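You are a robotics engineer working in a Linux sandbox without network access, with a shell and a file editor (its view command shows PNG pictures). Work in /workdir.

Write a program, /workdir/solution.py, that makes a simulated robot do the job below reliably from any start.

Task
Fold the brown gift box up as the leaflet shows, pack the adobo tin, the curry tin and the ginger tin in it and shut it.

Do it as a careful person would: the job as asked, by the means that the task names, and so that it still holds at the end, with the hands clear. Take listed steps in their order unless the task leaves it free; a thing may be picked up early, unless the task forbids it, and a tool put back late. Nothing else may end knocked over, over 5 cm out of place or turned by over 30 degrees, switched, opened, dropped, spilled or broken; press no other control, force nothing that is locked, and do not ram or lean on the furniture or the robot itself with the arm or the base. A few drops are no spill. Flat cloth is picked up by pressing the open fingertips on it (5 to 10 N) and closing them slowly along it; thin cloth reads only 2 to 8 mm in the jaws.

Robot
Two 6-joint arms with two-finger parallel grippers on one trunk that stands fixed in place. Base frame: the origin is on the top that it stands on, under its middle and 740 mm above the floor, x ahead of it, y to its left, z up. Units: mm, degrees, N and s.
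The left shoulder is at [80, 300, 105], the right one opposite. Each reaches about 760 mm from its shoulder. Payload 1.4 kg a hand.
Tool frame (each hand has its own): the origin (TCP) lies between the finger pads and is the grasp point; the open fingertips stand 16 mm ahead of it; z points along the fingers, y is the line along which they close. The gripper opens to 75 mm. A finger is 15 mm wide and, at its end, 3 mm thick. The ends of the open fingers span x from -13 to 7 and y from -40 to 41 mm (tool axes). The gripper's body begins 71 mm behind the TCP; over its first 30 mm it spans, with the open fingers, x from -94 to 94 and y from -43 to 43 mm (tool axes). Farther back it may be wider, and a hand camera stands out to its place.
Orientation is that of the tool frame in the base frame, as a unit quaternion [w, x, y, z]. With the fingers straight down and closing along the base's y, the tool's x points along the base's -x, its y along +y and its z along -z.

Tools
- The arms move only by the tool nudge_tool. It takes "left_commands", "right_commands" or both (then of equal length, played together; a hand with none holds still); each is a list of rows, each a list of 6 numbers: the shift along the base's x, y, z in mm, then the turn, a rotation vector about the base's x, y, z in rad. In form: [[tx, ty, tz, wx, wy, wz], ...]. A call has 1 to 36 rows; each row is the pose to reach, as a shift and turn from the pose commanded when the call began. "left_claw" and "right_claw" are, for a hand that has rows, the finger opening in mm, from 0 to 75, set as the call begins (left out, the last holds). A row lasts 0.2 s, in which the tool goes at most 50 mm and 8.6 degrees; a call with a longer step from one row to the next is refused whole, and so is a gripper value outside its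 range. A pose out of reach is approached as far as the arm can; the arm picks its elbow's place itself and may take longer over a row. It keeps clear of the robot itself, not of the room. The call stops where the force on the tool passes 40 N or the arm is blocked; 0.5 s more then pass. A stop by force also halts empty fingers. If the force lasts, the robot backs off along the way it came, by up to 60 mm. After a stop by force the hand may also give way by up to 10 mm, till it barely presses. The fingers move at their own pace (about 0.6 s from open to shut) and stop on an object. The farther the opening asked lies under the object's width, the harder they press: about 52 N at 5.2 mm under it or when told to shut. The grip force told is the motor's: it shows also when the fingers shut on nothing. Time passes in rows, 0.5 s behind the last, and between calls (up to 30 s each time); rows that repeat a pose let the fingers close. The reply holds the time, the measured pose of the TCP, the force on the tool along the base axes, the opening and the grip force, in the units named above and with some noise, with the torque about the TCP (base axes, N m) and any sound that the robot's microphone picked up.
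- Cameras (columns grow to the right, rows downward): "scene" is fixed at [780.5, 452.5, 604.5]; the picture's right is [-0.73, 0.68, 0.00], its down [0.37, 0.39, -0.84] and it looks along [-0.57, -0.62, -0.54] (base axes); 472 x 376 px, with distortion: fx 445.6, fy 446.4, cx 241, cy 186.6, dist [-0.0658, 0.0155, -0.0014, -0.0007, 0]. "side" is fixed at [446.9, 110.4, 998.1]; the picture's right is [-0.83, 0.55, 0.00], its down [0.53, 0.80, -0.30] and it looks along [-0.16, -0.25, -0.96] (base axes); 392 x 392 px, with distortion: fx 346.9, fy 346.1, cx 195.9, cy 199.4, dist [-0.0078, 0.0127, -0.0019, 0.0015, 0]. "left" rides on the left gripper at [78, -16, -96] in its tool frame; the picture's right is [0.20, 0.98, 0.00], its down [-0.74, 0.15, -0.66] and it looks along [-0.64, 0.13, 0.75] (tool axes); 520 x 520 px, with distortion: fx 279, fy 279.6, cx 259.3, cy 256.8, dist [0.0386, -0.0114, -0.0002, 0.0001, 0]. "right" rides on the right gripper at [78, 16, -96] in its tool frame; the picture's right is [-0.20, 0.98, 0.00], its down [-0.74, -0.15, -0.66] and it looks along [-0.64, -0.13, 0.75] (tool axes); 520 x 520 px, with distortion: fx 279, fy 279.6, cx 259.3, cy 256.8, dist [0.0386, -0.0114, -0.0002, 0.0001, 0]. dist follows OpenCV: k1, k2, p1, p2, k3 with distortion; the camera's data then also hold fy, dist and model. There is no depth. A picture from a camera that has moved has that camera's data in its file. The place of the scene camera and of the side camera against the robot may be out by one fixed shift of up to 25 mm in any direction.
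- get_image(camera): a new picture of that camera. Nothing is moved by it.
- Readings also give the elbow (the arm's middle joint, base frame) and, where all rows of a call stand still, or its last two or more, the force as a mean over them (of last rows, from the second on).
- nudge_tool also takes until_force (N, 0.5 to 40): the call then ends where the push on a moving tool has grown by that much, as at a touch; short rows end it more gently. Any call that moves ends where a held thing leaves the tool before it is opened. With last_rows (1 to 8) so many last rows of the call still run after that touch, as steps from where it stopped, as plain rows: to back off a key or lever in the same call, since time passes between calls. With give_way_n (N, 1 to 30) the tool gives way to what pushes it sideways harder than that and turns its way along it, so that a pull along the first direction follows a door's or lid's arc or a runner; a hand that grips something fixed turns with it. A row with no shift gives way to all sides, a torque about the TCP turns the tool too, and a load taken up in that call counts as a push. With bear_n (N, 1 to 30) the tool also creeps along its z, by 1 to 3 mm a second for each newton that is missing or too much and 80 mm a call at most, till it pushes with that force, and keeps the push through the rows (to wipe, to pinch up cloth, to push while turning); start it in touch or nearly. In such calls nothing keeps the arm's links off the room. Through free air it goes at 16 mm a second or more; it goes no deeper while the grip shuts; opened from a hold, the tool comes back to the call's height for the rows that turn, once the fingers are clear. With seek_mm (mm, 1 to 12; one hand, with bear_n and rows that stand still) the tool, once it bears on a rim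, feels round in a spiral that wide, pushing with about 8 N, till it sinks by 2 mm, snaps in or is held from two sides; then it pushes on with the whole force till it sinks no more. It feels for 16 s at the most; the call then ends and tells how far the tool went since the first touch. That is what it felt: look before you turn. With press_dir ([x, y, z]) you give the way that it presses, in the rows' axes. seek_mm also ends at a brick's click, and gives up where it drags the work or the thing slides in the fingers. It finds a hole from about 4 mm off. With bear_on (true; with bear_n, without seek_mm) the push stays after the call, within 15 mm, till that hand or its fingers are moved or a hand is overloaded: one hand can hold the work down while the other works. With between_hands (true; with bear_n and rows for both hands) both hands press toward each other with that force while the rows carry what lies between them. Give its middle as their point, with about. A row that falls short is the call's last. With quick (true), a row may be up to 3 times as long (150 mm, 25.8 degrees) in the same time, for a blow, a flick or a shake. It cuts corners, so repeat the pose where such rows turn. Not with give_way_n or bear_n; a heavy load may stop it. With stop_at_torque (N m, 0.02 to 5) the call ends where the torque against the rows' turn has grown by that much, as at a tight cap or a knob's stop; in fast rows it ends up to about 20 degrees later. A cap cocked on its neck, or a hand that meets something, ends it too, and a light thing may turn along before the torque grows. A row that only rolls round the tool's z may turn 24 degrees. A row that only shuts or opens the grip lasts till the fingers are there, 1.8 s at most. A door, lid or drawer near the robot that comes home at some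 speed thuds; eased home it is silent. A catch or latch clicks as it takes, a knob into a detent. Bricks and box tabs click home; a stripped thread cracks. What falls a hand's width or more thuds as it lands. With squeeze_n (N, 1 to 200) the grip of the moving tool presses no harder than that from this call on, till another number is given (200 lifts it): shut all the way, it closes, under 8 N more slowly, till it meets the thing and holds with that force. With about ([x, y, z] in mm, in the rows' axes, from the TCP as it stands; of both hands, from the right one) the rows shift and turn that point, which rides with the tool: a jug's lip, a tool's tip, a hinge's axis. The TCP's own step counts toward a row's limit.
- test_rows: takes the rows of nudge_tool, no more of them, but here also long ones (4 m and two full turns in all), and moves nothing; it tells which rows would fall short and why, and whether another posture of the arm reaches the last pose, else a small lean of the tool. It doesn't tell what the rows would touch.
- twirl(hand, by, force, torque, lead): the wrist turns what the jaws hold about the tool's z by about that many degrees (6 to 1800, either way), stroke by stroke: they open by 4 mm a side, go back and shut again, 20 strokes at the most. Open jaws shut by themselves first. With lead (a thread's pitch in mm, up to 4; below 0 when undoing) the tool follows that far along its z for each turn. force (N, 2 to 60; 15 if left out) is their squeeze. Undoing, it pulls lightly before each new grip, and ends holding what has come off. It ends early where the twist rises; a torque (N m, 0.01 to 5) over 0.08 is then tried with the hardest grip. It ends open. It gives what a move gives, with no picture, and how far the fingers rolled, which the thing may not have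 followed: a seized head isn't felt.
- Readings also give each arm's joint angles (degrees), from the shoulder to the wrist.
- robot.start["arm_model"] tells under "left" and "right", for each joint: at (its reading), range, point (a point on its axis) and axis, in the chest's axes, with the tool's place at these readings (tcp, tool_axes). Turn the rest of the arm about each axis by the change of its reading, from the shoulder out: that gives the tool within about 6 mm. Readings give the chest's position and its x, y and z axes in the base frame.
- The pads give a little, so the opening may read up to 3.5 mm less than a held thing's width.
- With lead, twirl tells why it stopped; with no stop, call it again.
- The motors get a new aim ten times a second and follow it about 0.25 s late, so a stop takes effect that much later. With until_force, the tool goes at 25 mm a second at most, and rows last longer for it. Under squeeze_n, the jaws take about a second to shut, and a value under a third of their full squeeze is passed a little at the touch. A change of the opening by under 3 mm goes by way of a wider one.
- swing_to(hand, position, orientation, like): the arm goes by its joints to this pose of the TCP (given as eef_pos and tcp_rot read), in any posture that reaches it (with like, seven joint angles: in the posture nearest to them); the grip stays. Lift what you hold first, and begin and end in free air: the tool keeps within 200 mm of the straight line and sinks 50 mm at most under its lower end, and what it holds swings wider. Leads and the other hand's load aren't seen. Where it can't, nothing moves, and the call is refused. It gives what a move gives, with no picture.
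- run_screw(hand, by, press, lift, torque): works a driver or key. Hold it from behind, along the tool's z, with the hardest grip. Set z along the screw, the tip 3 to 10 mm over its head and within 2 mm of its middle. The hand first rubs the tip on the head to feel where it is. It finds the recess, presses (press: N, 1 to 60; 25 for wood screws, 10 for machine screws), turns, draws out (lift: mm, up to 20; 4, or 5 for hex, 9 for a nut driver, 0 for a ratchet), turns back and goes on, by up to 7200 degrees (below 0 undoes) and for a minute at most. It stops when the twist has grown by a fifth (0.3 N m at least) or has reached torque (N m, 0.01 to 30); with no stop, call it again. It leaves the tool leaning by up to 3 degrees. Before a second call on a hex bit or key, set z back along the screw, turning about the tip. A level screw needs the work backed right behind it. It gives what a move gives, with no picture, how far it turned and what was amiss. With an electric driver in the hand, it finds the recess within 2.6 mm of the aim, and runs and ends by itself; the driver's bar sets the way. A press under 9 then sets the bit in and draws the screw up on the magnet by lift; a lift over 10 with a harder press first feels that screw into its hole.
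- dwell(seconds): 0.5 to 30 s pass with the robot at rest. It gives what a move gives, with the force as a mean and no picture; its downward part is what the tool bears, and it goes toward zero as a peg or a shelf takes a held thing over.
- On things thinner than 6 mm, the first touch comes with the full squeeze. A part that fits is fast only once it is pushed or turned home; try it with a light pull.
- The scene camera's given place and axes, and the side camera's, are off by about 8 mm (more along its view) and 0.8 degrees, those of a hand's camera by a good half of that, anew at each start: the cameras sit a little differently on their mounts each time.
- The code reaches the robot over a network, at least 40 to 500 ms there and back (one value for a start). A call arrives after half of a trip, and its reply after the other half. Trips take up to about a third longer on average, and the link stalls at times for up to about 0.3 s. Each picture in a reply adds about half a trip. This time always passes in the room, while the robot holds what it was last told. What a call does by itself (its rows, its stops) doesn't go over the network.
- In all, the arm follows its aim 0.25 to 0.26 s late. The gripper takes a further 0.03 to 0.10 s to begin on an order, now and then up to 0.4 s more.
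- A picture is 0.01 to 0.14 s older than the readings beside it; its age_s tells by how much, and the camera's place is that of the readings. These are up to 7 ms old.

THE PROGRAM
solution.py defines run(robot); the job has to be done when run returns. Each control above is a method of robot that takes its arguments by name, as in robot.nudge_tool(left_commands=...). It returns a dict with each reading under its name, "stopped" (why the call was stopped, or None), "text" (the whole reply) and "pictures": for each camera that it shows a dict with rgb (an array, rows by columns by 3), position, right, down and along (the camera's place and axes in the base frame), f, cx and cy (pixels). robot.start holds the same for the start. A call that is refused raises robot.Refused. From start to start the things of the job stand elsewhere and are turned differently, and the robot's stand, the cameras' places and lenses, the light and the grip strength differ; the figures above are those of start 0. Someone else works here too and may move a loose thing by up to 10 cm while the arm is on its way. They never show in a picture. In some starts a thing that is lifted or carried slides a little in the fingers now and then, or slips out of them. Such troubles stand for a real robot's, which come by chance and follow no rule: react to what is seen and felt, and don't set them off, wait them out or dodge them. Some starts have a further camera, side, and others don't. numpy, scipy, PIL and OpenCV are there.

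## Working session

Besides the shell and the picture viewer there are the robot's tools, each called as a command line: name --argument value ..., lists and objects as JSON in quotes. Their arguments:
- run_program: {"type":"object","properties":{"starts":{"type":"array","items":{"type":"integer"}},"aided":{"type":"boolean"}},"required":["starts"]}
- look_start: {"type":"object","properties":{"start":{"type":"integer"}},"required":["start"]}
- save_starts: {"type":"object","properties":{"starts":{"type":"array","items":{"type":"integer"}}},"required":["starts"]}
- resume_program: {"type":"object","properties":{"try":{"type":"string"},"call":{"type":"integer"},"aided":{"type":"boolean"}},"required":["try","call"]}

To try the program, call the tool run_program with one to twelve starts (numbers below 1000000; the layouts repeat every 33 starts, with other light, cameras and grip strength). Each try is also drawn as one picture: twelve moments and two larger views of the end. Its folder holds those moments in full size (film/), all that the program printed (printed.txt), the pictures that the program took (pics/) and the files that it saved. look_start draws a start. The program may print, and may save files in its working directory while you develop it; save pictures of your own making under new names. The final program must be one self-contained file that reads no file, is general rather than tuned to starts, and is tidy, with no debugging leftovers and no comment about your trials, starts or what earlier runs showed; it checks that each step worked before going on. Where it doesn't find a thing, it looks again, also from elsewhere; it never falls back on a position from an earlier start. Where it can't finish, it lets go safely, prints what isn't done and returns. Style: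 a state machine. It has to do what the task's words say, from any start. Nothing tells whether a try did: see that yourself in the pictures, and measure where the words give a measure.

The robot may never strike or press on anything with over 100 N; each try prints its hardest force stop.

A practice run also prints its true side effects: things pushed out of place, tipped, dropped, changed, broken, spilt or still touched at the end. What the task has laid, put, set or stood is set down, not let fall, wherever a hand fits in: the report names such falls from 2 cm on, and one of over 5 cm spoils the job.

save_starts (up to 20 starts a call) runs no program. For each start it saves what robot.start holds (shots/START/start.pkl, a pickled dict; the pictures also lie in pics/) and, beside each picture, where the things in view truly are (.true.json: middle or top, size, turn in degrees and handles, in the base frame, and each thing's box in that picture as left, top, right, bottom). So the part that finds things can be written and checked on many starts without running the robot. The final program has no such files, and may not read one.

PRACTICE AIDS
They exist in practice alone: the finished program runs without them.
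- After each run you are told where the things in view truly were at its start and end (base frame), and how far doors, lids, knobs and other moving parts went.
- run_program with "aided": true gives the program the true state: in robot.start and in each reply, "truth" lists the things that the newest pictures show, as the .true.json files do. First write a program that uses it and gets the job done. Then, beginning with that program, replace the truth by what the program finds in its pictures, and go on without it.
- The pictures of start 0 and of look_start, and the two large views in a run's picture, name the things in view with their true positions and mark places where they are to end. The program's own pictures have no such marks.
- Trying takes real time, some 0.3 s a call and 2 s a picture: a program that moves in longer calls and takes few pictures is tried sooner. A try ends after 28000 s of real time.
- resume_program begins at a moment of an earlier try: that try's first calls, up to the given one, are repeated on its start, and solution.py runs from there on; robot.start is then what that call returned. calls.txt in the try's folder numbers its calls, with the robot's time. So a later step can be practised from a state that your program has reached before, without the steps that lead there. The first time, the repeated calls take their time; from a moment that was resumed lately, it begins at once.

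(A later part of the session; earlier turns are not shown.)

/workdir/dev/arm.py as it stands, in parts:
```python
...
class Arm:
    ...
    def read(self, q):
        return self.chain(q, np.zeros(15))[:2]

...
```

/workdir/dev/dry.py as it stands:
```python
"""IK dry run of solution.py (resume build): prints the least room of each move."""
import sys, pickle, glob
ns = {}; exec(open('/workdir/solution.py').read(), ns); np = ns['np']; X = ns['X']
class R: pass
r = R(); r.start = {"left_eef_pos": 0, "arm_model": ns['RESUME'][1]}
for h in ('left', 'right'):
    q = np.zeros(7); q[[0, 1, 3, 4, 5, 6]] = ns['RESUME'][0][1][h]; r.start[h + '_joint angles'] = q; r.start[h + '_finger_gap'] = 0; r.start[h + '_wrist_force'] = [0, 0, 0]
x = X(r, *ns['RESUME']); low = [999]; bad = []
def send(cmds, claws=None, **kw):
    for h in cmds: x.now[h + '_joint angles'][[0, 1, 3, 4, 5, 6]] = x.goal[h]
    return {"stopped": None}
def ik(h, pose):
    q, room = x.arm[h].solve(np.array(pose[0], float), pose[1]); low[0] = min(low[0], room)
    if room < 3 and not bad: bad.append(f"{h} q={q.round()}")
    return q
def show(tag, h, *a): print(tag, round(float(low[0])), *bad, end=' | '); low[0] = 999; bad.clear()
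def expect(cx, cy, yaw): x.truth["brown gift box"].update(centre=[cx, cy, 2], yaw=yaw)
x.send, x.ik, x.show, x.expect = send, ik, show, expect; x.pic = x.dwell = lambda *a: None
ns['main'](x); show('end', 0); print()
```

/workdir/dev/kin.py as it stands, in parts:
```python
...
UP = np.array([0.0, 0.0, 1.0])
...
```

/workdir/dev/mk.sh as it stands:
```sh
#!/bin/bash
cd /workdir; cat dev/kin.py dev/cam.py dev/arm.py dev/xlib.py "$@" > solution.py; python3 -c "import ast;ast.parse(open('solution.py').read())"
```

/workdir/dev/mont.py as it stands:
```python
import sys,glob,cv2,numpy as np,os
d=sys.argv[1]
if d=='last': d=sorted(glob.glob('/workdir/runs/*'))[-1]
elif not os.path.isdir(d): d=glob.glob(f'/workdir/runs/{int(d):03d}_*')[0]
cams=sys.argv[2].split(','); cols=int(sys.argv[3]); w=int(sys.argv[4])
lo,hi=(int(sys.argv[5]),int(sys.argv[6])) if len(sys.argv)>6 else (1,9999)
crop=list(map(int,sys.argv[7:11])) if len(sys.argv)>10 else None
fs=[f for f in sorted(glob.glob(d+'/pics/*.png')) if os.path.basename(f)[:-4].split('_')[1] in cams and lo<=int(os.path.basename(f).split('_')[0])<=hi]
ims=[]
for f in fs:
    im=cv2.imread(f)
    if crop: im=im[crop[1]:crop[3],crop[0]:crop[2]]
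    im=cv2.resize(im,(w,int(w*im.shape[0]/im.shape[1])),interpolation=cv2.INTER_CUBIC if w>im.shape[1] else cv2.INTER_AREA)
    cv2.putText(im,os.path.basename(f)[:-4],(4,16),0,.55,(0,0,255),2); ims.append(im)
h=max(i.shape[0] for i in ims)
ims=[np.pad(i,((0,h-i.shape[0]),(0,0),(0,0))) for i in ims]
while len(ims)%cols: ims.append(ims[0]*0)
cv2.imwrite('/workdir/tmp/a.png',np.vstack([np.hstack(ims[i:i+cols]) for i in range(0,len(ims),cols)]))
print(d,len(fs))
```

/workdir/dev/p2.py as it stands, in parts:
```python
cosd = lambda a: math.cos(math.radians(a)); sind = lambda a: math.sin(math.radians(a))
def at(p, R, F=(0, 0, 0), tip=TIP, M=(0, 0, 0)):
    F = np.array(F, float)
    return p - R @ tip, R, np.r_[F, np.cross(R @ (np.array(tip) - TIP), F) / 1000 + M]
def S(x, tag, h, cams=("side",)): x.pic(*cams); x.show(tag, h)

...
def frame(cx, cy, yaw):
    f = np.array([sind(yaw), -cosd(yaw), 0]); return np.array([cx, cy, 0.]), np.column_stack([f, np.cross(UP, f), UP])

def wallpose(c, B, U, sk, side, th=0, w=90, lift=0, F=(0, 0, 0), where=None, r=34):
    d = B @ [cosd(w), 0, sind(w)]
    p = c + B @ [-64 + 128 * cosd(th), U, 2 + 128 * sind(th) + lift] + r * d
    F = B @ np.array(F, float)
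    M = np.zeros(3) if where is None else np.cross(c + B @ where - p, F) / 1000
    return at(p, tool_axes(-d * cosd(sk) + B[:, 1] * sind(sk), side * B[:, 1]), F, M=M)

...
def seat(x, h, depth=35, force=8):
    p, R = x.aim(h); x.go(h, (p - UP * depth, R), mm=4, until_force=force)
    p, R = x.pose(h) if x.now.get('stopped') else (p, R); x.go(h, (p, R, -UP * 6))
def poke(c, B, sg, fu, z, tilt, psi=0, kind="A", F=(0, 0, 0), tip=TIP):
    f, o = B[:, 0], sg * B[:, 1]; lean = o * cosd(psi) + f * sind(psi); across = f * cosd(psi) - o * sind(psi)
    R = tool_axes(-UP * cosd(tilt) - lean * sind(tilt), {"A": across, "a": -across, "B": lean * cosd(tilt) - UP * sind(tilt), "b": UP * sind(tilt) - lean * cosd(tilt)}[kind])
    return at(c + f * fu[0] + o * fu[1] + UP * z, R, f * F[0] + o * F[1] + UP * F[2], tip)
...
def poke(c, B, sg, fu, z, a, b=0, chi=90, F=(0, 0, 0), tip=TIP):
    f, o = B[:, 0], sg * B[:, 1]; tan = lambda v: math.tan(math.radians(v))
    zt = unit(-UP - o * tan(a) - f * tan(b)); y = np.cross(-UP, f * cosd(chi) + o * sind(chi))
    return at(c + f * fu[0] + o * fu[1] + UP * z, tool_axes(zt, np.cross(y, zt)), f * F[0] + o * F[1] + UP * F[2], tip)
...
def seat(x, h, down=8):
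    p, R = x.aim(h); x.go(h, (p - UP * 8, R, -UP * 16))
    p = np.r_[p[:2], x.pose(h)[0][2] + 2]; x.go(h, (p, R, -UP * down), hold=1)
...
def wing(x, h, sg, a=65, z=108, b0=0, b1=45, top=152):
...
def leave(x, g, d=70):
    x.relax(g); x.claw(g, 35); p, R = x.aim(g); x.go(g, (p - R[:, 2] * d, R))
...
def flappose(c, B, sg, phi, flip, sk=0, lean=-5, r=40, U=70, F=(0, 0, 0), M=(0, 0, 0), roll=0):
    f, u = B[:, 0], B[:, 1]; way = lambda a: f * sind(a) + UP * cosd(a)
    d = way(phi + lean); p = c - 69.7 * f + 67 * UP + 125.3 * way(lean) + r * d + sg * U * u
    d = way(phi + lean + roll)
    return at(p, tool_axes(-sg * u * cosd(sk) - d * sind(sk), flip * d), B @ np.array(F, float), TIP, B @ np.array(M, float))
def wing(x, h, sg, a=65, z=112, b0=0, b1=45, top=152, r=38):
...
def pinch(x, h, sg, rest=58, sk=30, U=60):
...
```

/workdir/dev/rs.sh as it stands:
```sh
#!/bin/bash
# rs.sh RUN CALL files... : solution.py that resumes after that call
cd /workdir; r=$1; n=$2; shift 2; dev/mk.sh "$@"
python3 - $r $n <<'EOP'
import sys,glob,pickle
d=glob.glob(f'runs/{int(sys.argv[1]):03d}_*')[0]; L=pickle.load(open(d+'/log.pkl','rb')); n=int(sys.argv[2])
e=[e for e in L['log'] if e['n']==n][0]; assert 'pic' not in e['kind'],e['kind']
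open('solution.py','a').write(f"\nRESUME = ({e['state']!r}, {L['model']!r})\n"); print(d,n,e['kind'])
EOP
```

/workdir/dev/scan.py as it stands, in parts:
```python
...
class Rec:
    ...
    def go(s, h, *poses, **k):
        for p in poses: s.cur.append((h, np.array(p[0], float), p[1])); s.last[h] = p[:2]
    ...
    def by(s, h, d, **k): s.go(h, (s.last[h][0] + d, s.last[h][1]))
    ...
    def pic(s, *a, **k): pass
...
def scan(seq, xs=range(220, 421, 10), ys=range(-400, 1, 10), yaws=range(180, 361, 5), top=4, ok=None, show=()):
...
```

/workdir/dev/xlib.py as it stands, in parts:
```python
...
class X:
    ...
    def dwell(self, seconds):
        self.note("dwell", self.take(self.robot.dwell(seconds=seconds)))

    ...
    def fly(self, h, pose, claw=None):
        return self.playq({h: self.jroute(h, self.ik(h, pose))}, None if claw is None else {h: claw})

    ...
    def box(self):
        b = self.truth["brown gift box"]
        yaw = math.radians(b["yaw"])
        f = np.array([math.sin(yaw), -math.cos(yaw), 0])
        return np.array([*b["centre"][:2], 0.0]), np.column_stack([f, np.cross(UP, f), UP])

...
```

```bash
cd /workdir; cat > dev/pr.sh <<'EOF'
#!/bin/bash
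cd /workdir; d=$(ls -d runs/* | tail -1); sed -E 's/ (lbe|lfe|liw|low|lwt|rbe|rfe|riw|row|rwt)=[-0-9]+//g' $d/printed.txt | cut -c1-200
EOF
chmod +x dev/pr.sh; dev/pr.sh
```

```text
348 flap105 l tip=[-59.9 -60.7 174.6] err=[  4.7  -4.4 -11.7] rot=[-2. -1. -0.] gap=75 box 350,-189,2 y-79 t0 bw=84 fw=88 llw=1 l=5 rlw=86 tf=110
352 flap130 l tip=[-56.5 -60.4 156.3] err=[  4.7  -4.  -13.2] rot=[-2. -2.  0.] gap=42 box 350,-189,2 y-79 t0 bw=84 fw=88 llw=1 l=4 rlw=86 tf=135
355 flap150 l tip=[-66.  -60.9 152.6] err=[ 2.9 -4.6 -6.2] rot=[-1. -2. -0.] gap=27 box 350,-189,2 y-79 t0 bw=84 fw=88 llw=1 l=2 rlw=86 tf=152
359 pinched l tip=[-76.1 -61.  151.1] err=[ 1.4 -3.5 -3.2] rot=[-1. -1.  0.] gap=8 box 350,-189,2 y-80 t0 bw=84 fw=88 llw=1 rlw=86 tf=172
364 flap off l tip=[ -75.1 -155.9  214.6] err=[-2.1  2.6 -2.5] rot=[0. 0. 0.] gap=75 box 350,-190,2 y-80 t0 bw=86 fw=87 llw=1 l=1 rlw=86 tf=104
369 wing grip l tip=[ -72.9 -120.3  112.7] err=[ 2.2 -1.6 -5.3] rot=[-1. -1.  0.] gap=2 box 350,-190,2 y-79 t0 bw=86 fw=87 l=3 rlw=86 tf=104
373 wing bent l tip=[ -41.9 -102.6  112.5] err=[ 3.8 -0.8 -5.5] rot=[-1. -1. -1.] gap=2 box 351,-190,2 y-80 t0 bw=86 fw=87 llw=68 l=4 rlw=86 tf=104
378 wing150 l tip=[-56.3 -39.2 120.7] err=[-10.4  -6.4   2.7] rot=[0. 2. 2.] gap=64 box 354,-193,2 y-81 t0 bw=84 fw=87 llw=141 l=-11 rlw=86 tf=104
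381 wing off l tip=[ 26.4 -87.5 136.7] err=[ 1.9  1.6 -1.3] rot=[ 0. -0. -0.] gap=64 box 354,-193,2 y-81 t0 bw=84 fw=87 llw=85 l=-12 rlw=86 tf=103
UNREACHABLE left [459.3 -96.6 229.7] z=[ 0.1 -0.8 -0.6] q=[32.3 51.  23.5 64.9 53.5 53.9] room=-2.9
```

```bash
cd /workdir; cat >> dev/p2.py <<'EOF'
def shut(x, h, sg, a=62, b=15, u=30):
    c, B = x.box()
    def K(lam, d, F=0, off=8, u=u):
        return poke(c, B, sg, (-66 + d * sind(lam) - off * cosd(lam), u), 67 + d * cosd(lam) + off * sind(lam), a - lam / 4, 0, 0, F=(F * cosd(lam + 45) if lam < 45 else 0, 0, -F))
    x.go(h, K(-15, 112, off=25, u=130), claw=0); x.go(h, K(-15, 112, off=25)); S(x, "behind", h, ("side", "scene", h))
    x.go(h, K(0, 112, .8), K(15, 104, 1.3), K(30, 96, 1.8, 6), K(45, 88, 2, 4), mm=10); S(x, "lid45", h, ("side", "scene", h))
    x.go(h, K(60, 88, 2, 3), K(72, 88, 2, 3), mm=8); S(x, "lid70", h, ("side", "scene", h))
    x.go(h, K(90, 90, 4, 2), K(92, 90, 10, 2), mm=8); S(x, "lid90", h, ("side", "scene", h))
    x.go(h, K(90, 90, off=5), K(90, 90, off=90)); S(x, "shut", h, ("side", "scene", h))
EOF
cat > tmp/s11.py <<'EOF'
exec(open('/workdir/dev/scan.py').read())
kw = dict(xs=range(280, 391, 10), ys=range(-300, -149, 10), yaws=range(200, 330, 5), top=3,show=[(354,-193,279),(330,-170,280)])
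scan(lambda x:shut(x,'left',-1),**kw); scan(lambda x:shut(x,'right',1),**kw)
EOF
python3 tmp/s11.py; cat > dev/e35.py <<'EOF'
def main(x):
    x.pic("side"); N = "right"; F = "left"
    to = (330, -170, 280); x.go(N, wallpose(*frame(*to), 60, -10, -1)); x.expect(*to); seat(x, N, 3)
    leave(x, N, 60); c, B = x.box(); x.by(N, B[:, 1] * 150 + B[:, 0] * 10); S(x, "N off", N); c, B = x.box()
    x.go(F, poke(c, B, -1, (20, 180), 170, 55, 20, 0))
    shut(x, F, -1)
    x.dwell(20); S(x, "later", F, ("side", "scene"))
EOF
dev/rs.sh 63 380 dev/p2.py dev/e35.py; python3 dev/dry.py
```

```text
[ 340 -210  285] 44 behind:45 lid45:45 lid70:44 lid90:44 shut:44
[ 290 -220  280] 44 behind:44 lid45:45 lid70:45 lid90:45 shut:45
[ 290 -230  280] 43 behind:45 lid45:45 lid70:44 lid90:44 shut:44
[ 354 -193  279] 37 behind:37 lid45:50 shut:41
[ 330 -170  280] 37 behind:37 lid45:51 lid70:51 lid90:51 shut:45
[ 390 -150  205] 30 behind:30 lid45:33 lid70:33 lid90:32 shut:32
[ 380 -150  205] 28 behind:29 lid45:32 lid70:31 lid90:30 shut:31
[ 390 -150  210] 27 behind:28 lid45:35 lid70:34 lid90:33 shut:33
[ 354 -193  279] -129 behind:-129 lid45:-36 lid70:3 shut:-3
[ 330 -170  280] -84 behind:-85 lid45:-23 lid70:7 shut:0
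runs/063_start24 380 nudge
N off 15 | behind 37 | lid45 46 | lid70 51 | lid90 51 | shut 47 | later 999 | end 999 | 
```

resume_program --try "063_start24" --call 380 --aided true

```text
start 24: the program ran to its end; ended at 803 s after 34 calls; force stops 0; side effects: none; picture: runs/064_start24/film.png
truly, at the start (base frame, mm): brown gift box middle [325.0, 6.0, 2.0], turned 112.0 degrees; adobo tin middle [277.0, 308.0, 17.0], turned 20.0 degrees; brown gift box inside top [321.0, 4.0, 3.0], turned 112.0 degrees; curry tin middle [234.0, 385.0, 17.0], turned 29.0 degrees; ginger tin middle [192.0, 462.0, 17.0], turned 38.0 degrees; brown gift box left inner wall middle [401.0, -187.0, 2.0], turned to 0.0 degrees (shut 90.0, open 0.0); brown gift box left wall top middle [388.0, -154.0, 2.0], turned to 0.0 degrees (shut 90.0, open 0.0); brown gift box left outer wall middle [375.0, -121.0, 2.0], turned to 0.0 degrees (shut 90.0, open 0.0); brown gift box left back ear middle [284.0, -149.0, 2.0], turned to 0.0 degrees (shut 90.0, open 0.0); brown gift box left front ear middle [461.0, -79.0, 2.0], turned to -0.0 degrees (shut 90.0, open 0.0); white tin board middle [234.0, 385.0, 4.0], turned 29.0 degrees; brown gift box left lid wing middle [189.0, -173.0, 2.0], turned to 0.0 degrees (shut 90.0, open 0.0); brown gift box back wall middle [235.0, -30.0, 2.0], turned to -0.0 degrees (shut 90.0, open 0.0); brown gift box front wall middle [414.0, 41.0, 2.0], turned to 0.0 degrees (shut 90.0, open 0.0); brown gift box lid middle [147.0, -65.0, 2.0], turned to -0.0 degrees (shut 90.0, open 0.0); brown gift box tuck flap middle [62.0, -99.0, 2.0], turned to -0.0 degrees (shut 90.0, open 0.0)
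truly, at the end (base frame, mm): brown gift box middle [244.0, -208.0, 2.0], turned -65.0 degrees; adobo tin middle [277.0, 308.0, 17.0], turned 20.0 degrees; curry tin middle [234.0, 385.0, 17.0], turned 29.0 degrees; ginger tin middle [192.0, 462.0, 17.0], turned 38.0 degrees; brown gift box lid middle [311.0, -176.0, 129.0], turned to 0.9 degrees (shut 90.0, open 0.0); brown gift box tuck flap middle [290.0, -186.0, 186.0], turned to 102.5 degrees (shut 90.0, open 0.0); brown gift box left lid wing middle [249.0, -101.0, 131.0], turned to 84.5 degrees (shut 90.0, open 0.0); brown gift box right wall top middle [286.0, -299.0, 67.0], turned to 88.5 degrees (shut 90.0, open 0.0); brown gift box right front ear middle [253.0, -315.0, 34.0], turned to 89.5 degrees (shut 90.0, open 0.0); brown gift box right outer wall middle [288.0, -302.0, 34.0], turned to 89.5 degrees (shut 90.0, open 0.0); brown gift box right inner wall middle [285.0, -295.0, 35.0], turned to 90.9 degrees (shut 90.0, open 0.0); brown gift box back wall middle [304.0, -180.0, 34.0], turned to 84.6 degrees (shut 90.0, open 0.0); brown gift box right lid wing middle [330.0, -271.0, 132.0], turned to 85.8 degrees (shut 90.0, open 0.0); brown gift box left wall top middle [201.0, -118.0, 67.0], turned to 85.3 degrees (shut 90.0, open 0.0); brown gift box left back ear middle [235.0, -101.0, 35.0], turned to 89.5 degrees (shut 90.0, open 0.0); brown gift box left inner wall middle [202.0, -121.0, 35.0], turned to 94.0 degrees (shut 90.0, open 0.0)
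truly, parts that move: brown gift box left inner wall turns from 90 (shut) to 0 (open) degrees: 0 at the start, 0 to 94 on the way, 94 at the end; brown gift box left wall top turns from 90 (shut) to 0 (open) degrees: 0 at the start, 0 to 85.4 on the way, 85.3 at the end; brown gift box left outer wall turns from 90 (shut) to 0 (open) degrees: 0 at the start, 0 to 89.6 on the way, 89.6 at the end; brown gift box left back ear turns from 90 (shut) to 0 (open) degrees: 0 at the start, 0 to 89.5 on the way, 89.5 at the end; brown gift box left front ear turns from 90 (shut) to 0 (open) degrees: -0 at the start, -0 to -0 on the way, -0 at the end; brown gift box left lid wing turns from 90 (shut) to 0 (open) degrees: 0 at the start, -0.2 to 142.1 on the way, 84.5 at the end; brown gift box back wall turns from 90 (shut) to 0 (open) degrees: -0 at the start, -0 to 85.5 on the way, 84.6 at the end; brown gift box front wall turns from 90 (shut) to 0 (open) degrees: 0 at the start, 0 to 87.5 on the way, 87.2 at the end
389 N off r tip=[ 77.2 208.6  99. ] err=[ 0.8 -2.9 -2.2] rot=[-0. -1.  0.] gap=35 box 340,-177,2 y-81 t0 bw=84 fw=87 lbe=90 lfe=90 liw=94 llw=85 low=90 lwt=85 rbe=90 rfe=90 riw=91 rlw=86 row=90 rwt=88 tf=102
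395 behind l tip=[-115.5  -32.1  164.9] err=[ 3.6 -2.1 -3.8] rot=[-0. -1.  0.] gap=0 box 340,-177,2 y-81 t0 bw=84 fw=87 lbe=90 lfe=90 liw=94 llw=85 low=90 lwt=85 rbe=90 rfe=90 riw=91 rlw=86 row=90 rwt=88 tf=102
399 lid45 l tip=[-82.8 -26.9 116.4] err=[ -1.8  -5.7 -15.7] rot=[-3. -1.  1.] gap=0 box 273,-194,2 y-70 t0 bw=84 fw=87 lbe=90 lfe=90 liw=94 llw=85 low=90 lwt=85 l=2 rbe=90 rfe=90 riw=91 rlw=86 row=90 rwt=88 tf=102
403 lid70 l tip=[-80.8 -29.8  84.6] err=[ -1.8  -6.8 -12.4] rot=[-2.  0.  1.] gap=0 box 255,-202,2 y-67 t0 bw=84 fw=87 lbe=90 lfe=90 liw=94 llw=84 low=90 lwt=85 l=2 rbe=90 rfe=90 riw=91 rlw=86 row=90 rwt=88 tf=102
407 lid90 l tip=[-76.7 -68.1   2.7] err=[ -1.7 -43.6 -63.2] rot=[-13.   1.   1.] gap=0 box 253,-204,2 y-66 t0 bw=85 fw=87 lbe=90 lfe=90 liw=94 llw=84 low=90 lwt=85 l=1 rbe=90 rfe=90 riw=91 rlw=86 row=90 rwt=88 tf=102
411 shut l tip=[-87.7 -23.7 149.3] err=[-2.4 -0.7 -7.7] rot=[-0. -0.  0.] gap=0 box 244,-208,2 y-65 t0 bw=85 fw=87 lbe=90 lfe=90 liw=94 llw=84 low=90 lwt=85 l=1 rbe=90 rfe=90 riw=91 rlw=86 row=90 rwt=88 tf=102
414 later l tip=[-88.3 -23.4 154.6] err=[-3.  -0.4 -2.4] rot=[ 0. -0.  0.] gap=0 box 244,-208,2 y-65 t0 bw=85 fw=87 lbe=90 lfe=90 liw=94 llw=84 low=90 lwt=85 l=1 rbe=90 rfe=90 riw=91 rlw=86 row=90 rwt=88 tf=102
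```

```bash
cd /workdir; dev/pr.sh;  python3 dev/mont.py last scene,left 4 380
```

```text
389 N off r tip=[ 77.2 208.6  99. ] err=[ 0.8 -2.9 -2.2] rot=[-0. -1.  0.] gap=35 box 340,-177,2 y-81 t0 bw=84 fw=87 llw=85 rlw=86 tf=102
395 behind l tip=[-115.5  -32.1  164.9] err=[ 3.6 -2.1 -3.8] rot=[-0. -1.  0.] gap=0 box 340,-177,2 y-81 t0 bw=84 fw=87 llw=85 rlw=86 tf=102
399 lid45 l tip=[-82.8 -26.9 116.4] err=[ -1.8  -5.7 -15.7] rot=[-3. -1.  1.] gap=0 box 273,-194,2 y-70 t0 bw=84 fw=87 llw=85 l=2 rlw=86 tf=102
403 lid70 l tip=[-80.8 -29.8  84.6] err=[ -1.8  -6.8 -12.4] rot=[-2.  0.  1.] gap=0 box 255,-202,2 y-67 t0 bw=84 fw=87 llw=84 l=2 rlw=86 tf=102
407 lid90 l tip=[-76.7 -68.1   2.7] err=[ -1.7 -43.6 -63.2] rot=[-13.   1.   1.] gap=0 box 253,-204,2 y-66 t0 bw=85 fw=87 llw=84 l=1 rlw=86 tf=102
411 shut l tip=[-87.7 -23.7 149.3] err=[-2.4 -0.7 -7.7] rot=[-0. -0.  0.] gap=0 box 244,-208,2 y-65 t0 bw=85 fw=87 llw=84 l=1 rlw=86 tf=102
414 later l tip=[-88.3 -23.4 154.6] err=[-3.  -0.4 -2.4] rot=[ 0. -0.  0.] gap=0 box 244,-208,2 y-65 t0 bw=85 fw=87 llw=84 l=1 rlw=86 tf=102
/workdir/runs/064_start24 11
```

View /workdir/tmp/a.png

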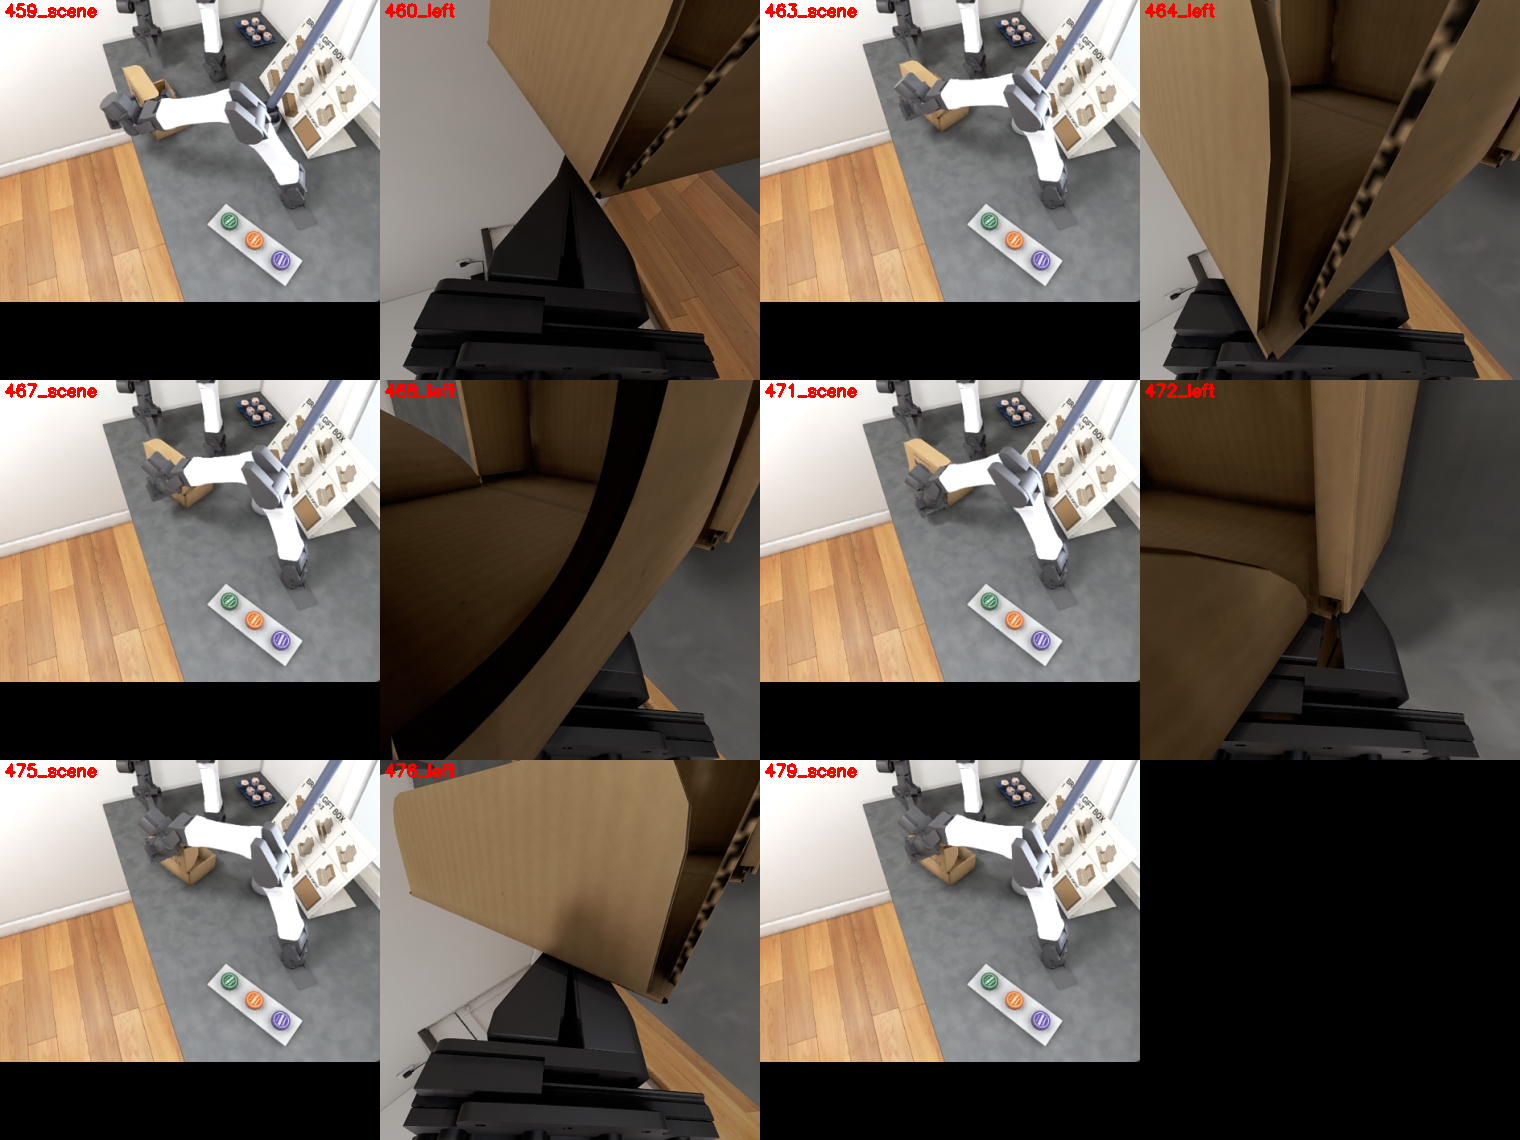

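```bash
cd /workdir
cat >> dev/p2.py <<'EOF'
def shut(x, h, sg, sk=35, U=30, g=36):
    c, B = x.box(); f, u = B[:, 0], B[:, 1]; way = lambda a: f * sind(a) + UP * cosd(a)
    def T(lam, depth, F=0, out=0):
        t = -30 + 0.6 * lam; A = c - 66 * f + 67 * UP + 127 * way(lam) + sg * (U + out) * u
        return at(A + way(lam + 141) * depth * .3 - way(t) * depth * .7, flappose(c, B, sg, t + 5, -1, sk)[1], -UP * F, (5, 0, 16))
    def P(lam, F, off=0, d=92):
        R = flappose(c, B, sg, 5, -1, sk + 10)[1]; s = -np.sign(R[:, 1] @ f)
        return at(c - 64 * f + 67 * UP + d * way(lam) + (2 + off) * way(lam - 90) + sg * U * u, R, -UP * F, (5, s * 39, 16))
    x.go(h, T(-8, -35, out=70), claw=g + 14); x.go(h, T(-8, -20)); x.go(h, T(-6, 22, 2), claw=g, mm=10); S(x, "fork", h, ("side", "scene", h))
    x.go(h, T(15, 22, 3), T(30, 22, 2.5), T(45, 22, 2), mm=10); S(x, "lid45", h, ("side", "scene", h))
    x.go(h, T(60, 22, 2), T(70, 22, 2), mm=8); S(x, "lid70", h, ("side", "scene", h))
    x.go(h, P(74, 2), claw=75, mm=10, hold=0)
    x.go(h, P(90, 4), P(92, 10), mm=8); S(x, "lid90", h, ("side", "scene", h))
    x.go(h, P(90, 0, 3), P(90, 0, 90)); S(x, "shut", h, ("side", "scene", h))
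EOF
cat > dev/e36.py <<'EOF'
def main(x):
    x.pic("side"); N = "right"; F = "left"; c, B = x.box()
    x.go(F, poke(c, B, -1, (20, 180), 200, 55, 20, 0)); x.fly(F, flappose(c, B, -1, -25, -1, 35, U=160)[:2])
    shut(x, F, -1)
    x.dwell(20); S(x, "later", F, ("side", "scene"))
EOF
dev/rs.sh 64 388 dev/p2.py dev/e36.py; python3 dev/dry.py
```

```text
runs/064_start24 388 nudge
fork -41 left q=[ 27.  49.  23.  81.  31. -23.] | lid45 34 | lid70 65 | lid90 66 | shut 52 | later 999 | end 999 | 
```

resume_program --try "064_start24" --call 388 --aided true

```text
start 24: the program ran to its end; ended at 767 s after 3 calls; force stops 0; side effects: none; picture: runs/065_start24/film.png
truly, at the start (base frame, mm): brown gift box middle [325.0, 6.0, 2.0], turned 112.0 degrees; adobo tin middle [277.0, 308.0, 17.0], turned 20.0 degrees; brown gift box inside top [321.0, 4.0, 3.0], turned 112.0 degrees; curry tin middle [234.0, 385.0, 17.0], turned 29.0 degrees; ginger tin middle [192.0, 462.0, 17.0], turned 38.0 degrees; brown gift box left inner wall middle [401.0, -187.0, 2.0], turned to 0.0 degrees (shut 90.0, open 0.0); brown gift box left wall top middle [388.0, -154.0, 2.0], turned to 0.0 degrees (shut 90.0, open 0.0); brown gift box left outer wall middle [375.0, -121.0, 2.0], turned to 0.0 degrees (shut 90.0, open 0.0); brown gift box left back ear middle [284.0, -149.0, 2.0], turned to 0.0 degrees (shut 90.0, open 0.0); brown gift box left front ear middle [461.0, -79.0, 2.0], turned to -0.0 degrees (shut 90.0, open 0.0); white tin board middle [234.0, 385.0, 4.0], turned 29.0 degrees; brown gift box left lid wing middle [189.0, -173.0, 2.0], turned to 0.0 degrees (shut 90.0, open 0.0); brown gift box back wall middle [235.0, -30.0, 2.0],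 turned to -0.0 degrees (shut 90.0, open 0.0); brown gift box front wall middle [414.0, 41.0, 2.0], turned to 0.0 degrees (shut 90.0, open 0.0); brown gift box lid middle [147.0, -65.0, 2.0], turned to -0.0 degrees (shut 90.0, open 0.0); brown gift box tuck flap middle [62.0, -99.0, 2.0], turned to -0.0 degrees (shut 90.0, open 0.0)
truly, at the end (base frame, mm): brown gift box middle [340.0, -177.0, 2.0], turned -81.0 degrees; adobo tin middle [277.0, 308.0, 17.0], turned 20.0 degrees; curry tin middle [234.0, 385.0, 17.0], turned 29.0 degrees; ginger tin middle [192.0, 462.0, 17.0], turned 38.0 degrees; brown gift box left lid wing middle [379.0, -76.0, 132.0], turned to 84.8 degrees (shut 90.0, open 0.0); brown gift box right wall top middle [356.0, -277.0, 67.0], turned to 88.5 degrees (shut 90.0, open 0.0); brown gift box right outer wall middle [356.0, -280.0, 34.0], turned to 89.5 degrees (shut 90.0, open 0.0); brown gift box right inner wall middle [355.0, -273.0, 35.0], turned to 90.8 degrees (shut 90.0, open 0.0); brown gift box right lid wing middle [407.0, -262.0, 132.0], turned to 85.8 degrees (shut 90.0, open 0.0); brown gift box right back ear middle [394.0, -271.0, 35.0], turned to 89.6 degrees (shut 90.0, open 0.0); brown gift box tuck flap middle [394.0, -169.0, 187.0], turned to 102.5 degrees (shut 90.0, open 0.0); brown gift box lid middle [416.0, -166.0, 128.0], turned to -0.3 degrees (shut 90.0, open 0.0); brown gift box left wall top middle [325.0, -78.0, 67.0], turned to 85.4 degrees (shut 90.0, open 0.0); brown gift box front wall middle [276.0, -187.0, 34.0], turned to 87.2 degrees (shut 90.0, open 0.0); brown gift box left outer wall middle [325.0, -75.0, 34.0], turned to 89.6 degrees (shut 90.0, open 0.0); brown gift box left inner wall middle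 [326.0, -82.0, 35.0], turned to 94.0 degrees (shut 90.0, open 0.0)
truly, parts that move: brown gift box left inner wall turns from 90 (shut) to 0 (open) degrees: 0 at the start, 0 to 94 on the way, 94 at the end; brown gift box left wall top turns from 90 (shut) to 0 (open) degrees: 0 at the start, 0 to 85.4 on the way, 85.4 at the end; brown gift box left outer wall turns from 90 (shut) to 0 (open) degrees: 0 at the start, 0 to 89.6 on the way, 89.6 at the end; brown gift box left back ear turns from 90 (shut) to 0 (open) degrees: 0 at the start, 0 to 0 on the way, 0 at the end; brown gift box left front ear turns from 90 (shut) to 0 (open) degrees: -0 at the start, -0 to -0 on the way, -0 at the end; brown gift box left lid wing turns from 90 (shut) to 0 (open) degrees: 0 at the start, 0 to 84.8 on the way, 84.8 at the end; brown gift box back wall turns from 90 (shut) to 0 (open) degrees: -0 at the start, -0 to 84.4 on the way, 84.4 at the end; brown gift box front wall turns from 90 (shut) to 0 (open) degrees: 0 at the start, 0 to 87.2 on the way, 87.2 at the end
UNREACHABLE left [428.5 -30.2 232.1] z=[-0.2 -0.9 -0.5] q=[ 26.7  48.8  23.4  81.3  31.1 -23.3] room=-2.9
```

```bash
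cd /workdir; dev/pr.sh | head -3;  python3 dev/mont.py last scene,left 4 330
```

```text
UNREACHABLE left [428.5 -30.2 232.1] z=[-0.2 -0.9 -0.5] q=[ 26.7  48.8  23.4  81.3  31.1 -23.3] room=-2.9Traceback (most recent call last):
  File "/workdir/dev/mont.py", line 15, in <module>
    h=max(i.shape[0] for i in ims)
ValueError: max() iterable argument is empty
```

View /workdir/tmp/a.png

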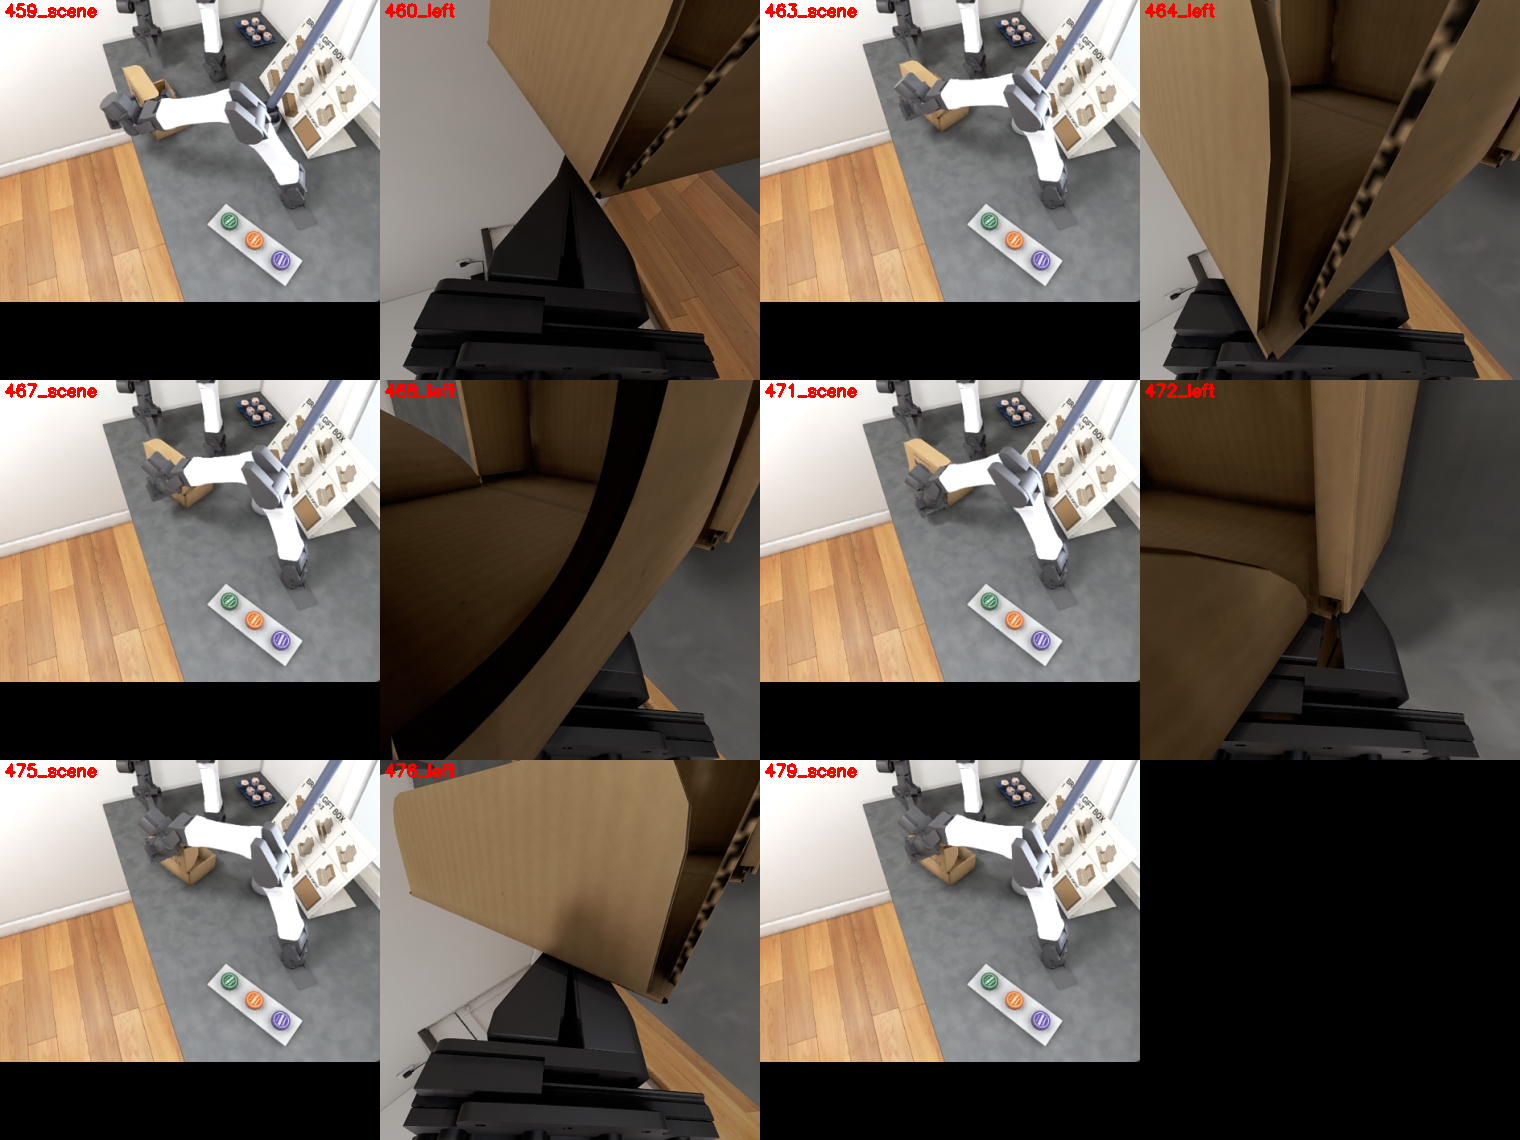

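```bash
cd /workdir; sed -i 's/flappose(c, B, sg, t + 5, -1, sk)\[1\], -UP \* F, (5, 0, 16))/flappose(c, B, sg, t + 5, -1, min(sk, 18 + max(0, lam) * .4))[1], -UP * F, (5, 0, 16))/; s/x.go(h, T(-8, -35, out=70), claw=g + 14); x.go(h, T(-8, -20))/x.go(h, T(-8, -18, out=80), claw=g + 14); x.go(h, T(-8, -14))/' dev/p2.py; sed -i 's/flappose(c, B, -1, -25, -1, 35, U=160)/flappose(c, B, -1, -25, -1, 15, r=15, U=170)/' dev/e36.py; dev/rs.sh 64 388 dev/p2.py dev/e36.py; python3 dev/dry.py
```

```text
runs/064_start24 388 nudge
fork 22 | lid45 37 | lid70 65 | lid90 66 | shut 52 | later 999 | end 999 | 
```

resume_program --try "064_start24" --call 388 --aided true

```text
start 24: the program ran to its end; ended at 810 s after 29 calls; force stops 0; side effects: none; picture: runs/066_start24/film.png
truly, at the start (base frame, mm): brown gift box middle [325.0, 6.0, 2.0], turned 112.0 degrees; adobo tin middle [277.0, 308.0, 17.0], turned 20.0 degrees; brown gift box inside top [321.0, 4.0, 3.0], turned 112.0 degrees; curry tin middle [234.0, 385.0, 17.0], turned 29.0 degrees; ginger tin middle [192.0, 462.0, 17.0], turned 38.0 degrees; brown gift box left inner wall middle [401.0, -187.0, 2.0], turned to 0.0 degrees (shut 90.0, open 0.0); brown gift box left wall top middle [388.0, -154.0, 2.0], turned to 0.0 degrees (shut 90.0, open 0.0); brown gift box left outer wall middle [375.0, -121.0, 2.0], turned to 0.0 degrees (shut 90.0, open 0.0); brown gift box left back ear middle [284.0, -149.0, 2.0], turned to 0.0 degrees (shut 90.0, open 0.0); brown gift box left front ear middle [461.0, -79.0, 2.0], turned to -0.0 degrees (shut 90.0, open 0.0); white tin board middle [234.0, 385.0, 4.0], turned 29.0 degrees; brown gift box left lid wing middle [189.0, -173.0,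 2.0], turned to 0.0 degrees (shut 90.0, open 0.0); brown gift box back wall middle [235.0, -30.0, 2.0], turned to -0.0 degrees (shut 90.0, open 0.0); brown gift box front wall middle [414.0, 41.0, 2.0], turned to 0.0 degrees (shut 90.0, open 0.0); brown gift box lid middle [147.0, -65.0, 2.0], turned to -0.0 degrees (shut 90.0, open 0.0); brown gift box tuck flap middle [62.0, -99.0, 2.0], turned to -0.0 degrees (shut 90.0, open 0.0)
truly, at the end (base frame, mm): brown gift box middle [265.0, -237.0, 2.0], turned -77.0 degrees; adobo tin middle [277.0, 308.0, 17.0], turned 20.0 degrees; brown gift box inside top [269.0, -236.0, 3.0], turned -77.0 degrees; curry tin middle [234.0, 385.0, 17.0], turned 29.0 degrees; ginger tin middle [192.0, 462.0, 17.0], turned 38.0 degrees; brown gift box left lid wing middle [271.0, -137.0, 125.0], turned to 81.7 degrees (shut 90.0, open 0.0); brown gift box right wall top middle [287.0, -334.0, 67.0], turned to 87.9 degrees (shut 90.0, open 0.0); brown gift box tuck flap middle [280.0, -233.0, 178.0], turned to 104.4 degrees (shut 90.0, open 0.0); brown gift box right lid wing middle [314.0, -322.0, 125.0], turned to 85.7 degrees (shut 90.0, open 0.0); brown gift box lid middle [316.0, -225.0, 128.0], turned to 8.2 degrees (shut 90.0, open 0.0); brown gift box right outer wall middle [288.0, -338.0, 34.0], turned to 89.6 degrees (shut 90.0, open 0.0); brown gift box right inner wall middle [287.0, -331.0, 35.0], turned to 91.4 degrees (shut 90.0, open 0.0); brown gift box right front ear middle [251.0, -343.0, 34.0], turned to 89.5 degrees (shut 90.0, open 0.0); brown gift box left wall top middle [242.0, -139.0, 67.0], turned to 85.1 degrees (shut 90.0, open 0.0); brown gift box left outer wall middle [241.0, -136.0, 34.0], turned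 to 89.6 degrees (shut 90.0, open 0.0); brown gift box back wall middle [326.0, -222.0, 34.0], turned to 91.2 degrees (shut 90.0, open 0.0)
truly, parts that move: brown gift box left inner wall turns from 90 (shut) to 0 (open) degrees: 0 at the start, 0 to 94.2 on the way, 94.2 at the end; brown gift box left wall top turns from 90 (shut) to 0 (open) degrees: 0 at the start, 0 to 85.4 on the way, 85.1 at the end; brown gift box left outer wall turns from 90 (shut) to 0 (open) degrees: 0 at the start, 0 to 89.6 on the way, 89.6 at the end; brown gift box left back ear turns from 90 (shut) to 0 (open) degrees: 0 at the start, 0 to 0 on the way, 0 at the end; brown gift box left front ear turns from 90 (shut) to 0 (open) degrees: -0 at the start, -0 to -0 on the way, -0 at the end; brown gift box left lid wing turns from 90 (shut) to 0 (open) degrees: 0 at the start, 0 to 84.8 on the way, 81.7 at the end; brown gift box back wall turns from 90 (shut) to 0 (open) degrees: -0 at the start, -0 to 91.2 on the way, 91.2 at the end; brown gift box front wall turns from 90 (shut) to 0 (open) degrees: 0 at the start, 0 to 87.2 on the way, 87.1 at the end
397 fork l tip=[-68.6 -30.8 173. ] err=[ 0.1 -2.3 -6.8] rot=[-1. -1.  0.] gap=36 box 340,-177,2 y-81 t0 bw=84 fw=87 lbe=90 lfe=90 liw=94 llw=85 low=90 lwt=85 l=4 rbe=90 rfe=90 riw=91 rlw=86 row=90 rwt=88 tf=120
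401 lid45 l tip=[-34.8 -28.3 143.6] err=[-4.9  1.8  4.7] rot=[1. 1. 0.] gap=36 box 290,-190,2 y-77 t0 bw=91 fw=87 lbe=90 lfe=90 liw=94 llw=85 low=90 lwt=85 l=8 rbe=90 rfe=90 riw=91 rlw=86 row=90 rwt=88 tf=145
405 lid70 l tip=[-19.  -29.  127.3] err=[-7.3  7.7 33.6] rot=[5. 2. 1.] gap=36 box 285,-196,2 y-78 t0 bw=91 fw=87 lbe=90 lfe=90 liw=94 llw=80 low=90 lwt=85 l=22 rbe=90 rfe=90 riw=91 rlw=86 row=90 rwt=88 tf=147
410 lid90 l tip=[-21.1 -70.4  79.2] err=[0.4 2.2 9.9] rot=[1. 0. 0.] gap=75 box 265,-237,2 y-77 t0 bw=91 fw=87 lbe=90 lfe=90 liw=94 llw=82 low=90 lwt=85 l=10 rbe=90 rfe=90 riw=91 rlw=86 row=90 rwt=88 tf=147
414 shut l tip=[-26.3 -72.2 158.4] err=[-4.7  0.4 -4.1] rot=[-0.  0.  0.] gap=75 box 265,-237,2 y-77 t0 bw=91 fw=87 lbe=90 lfe=90 liw=94 llw=82 low=90 lwt=85 l=8 rbe=90 rfe=90 riw=91 rlw=86 row=90 rwt=88 tf=104
417 later l tip=[-26.6 -71.4 161.7] err=[-5.   1.3 -0.8] rot=[0. 1. 0.] gap=75 box 265,-237,2 y-77 t0 bw=91 fw=87 lbe=90 lfe=90 liw=94 llw=82 low=90 lwt=85 l=8 rbe=90 rfe=90 riw=91 rlw=86 row=90 rwt=88 tf=104
```

```bash
cd /workdir; python3 dev/mont.py last scene,left 4 300
```

```text
/workdir/runs/066_start24 11
```

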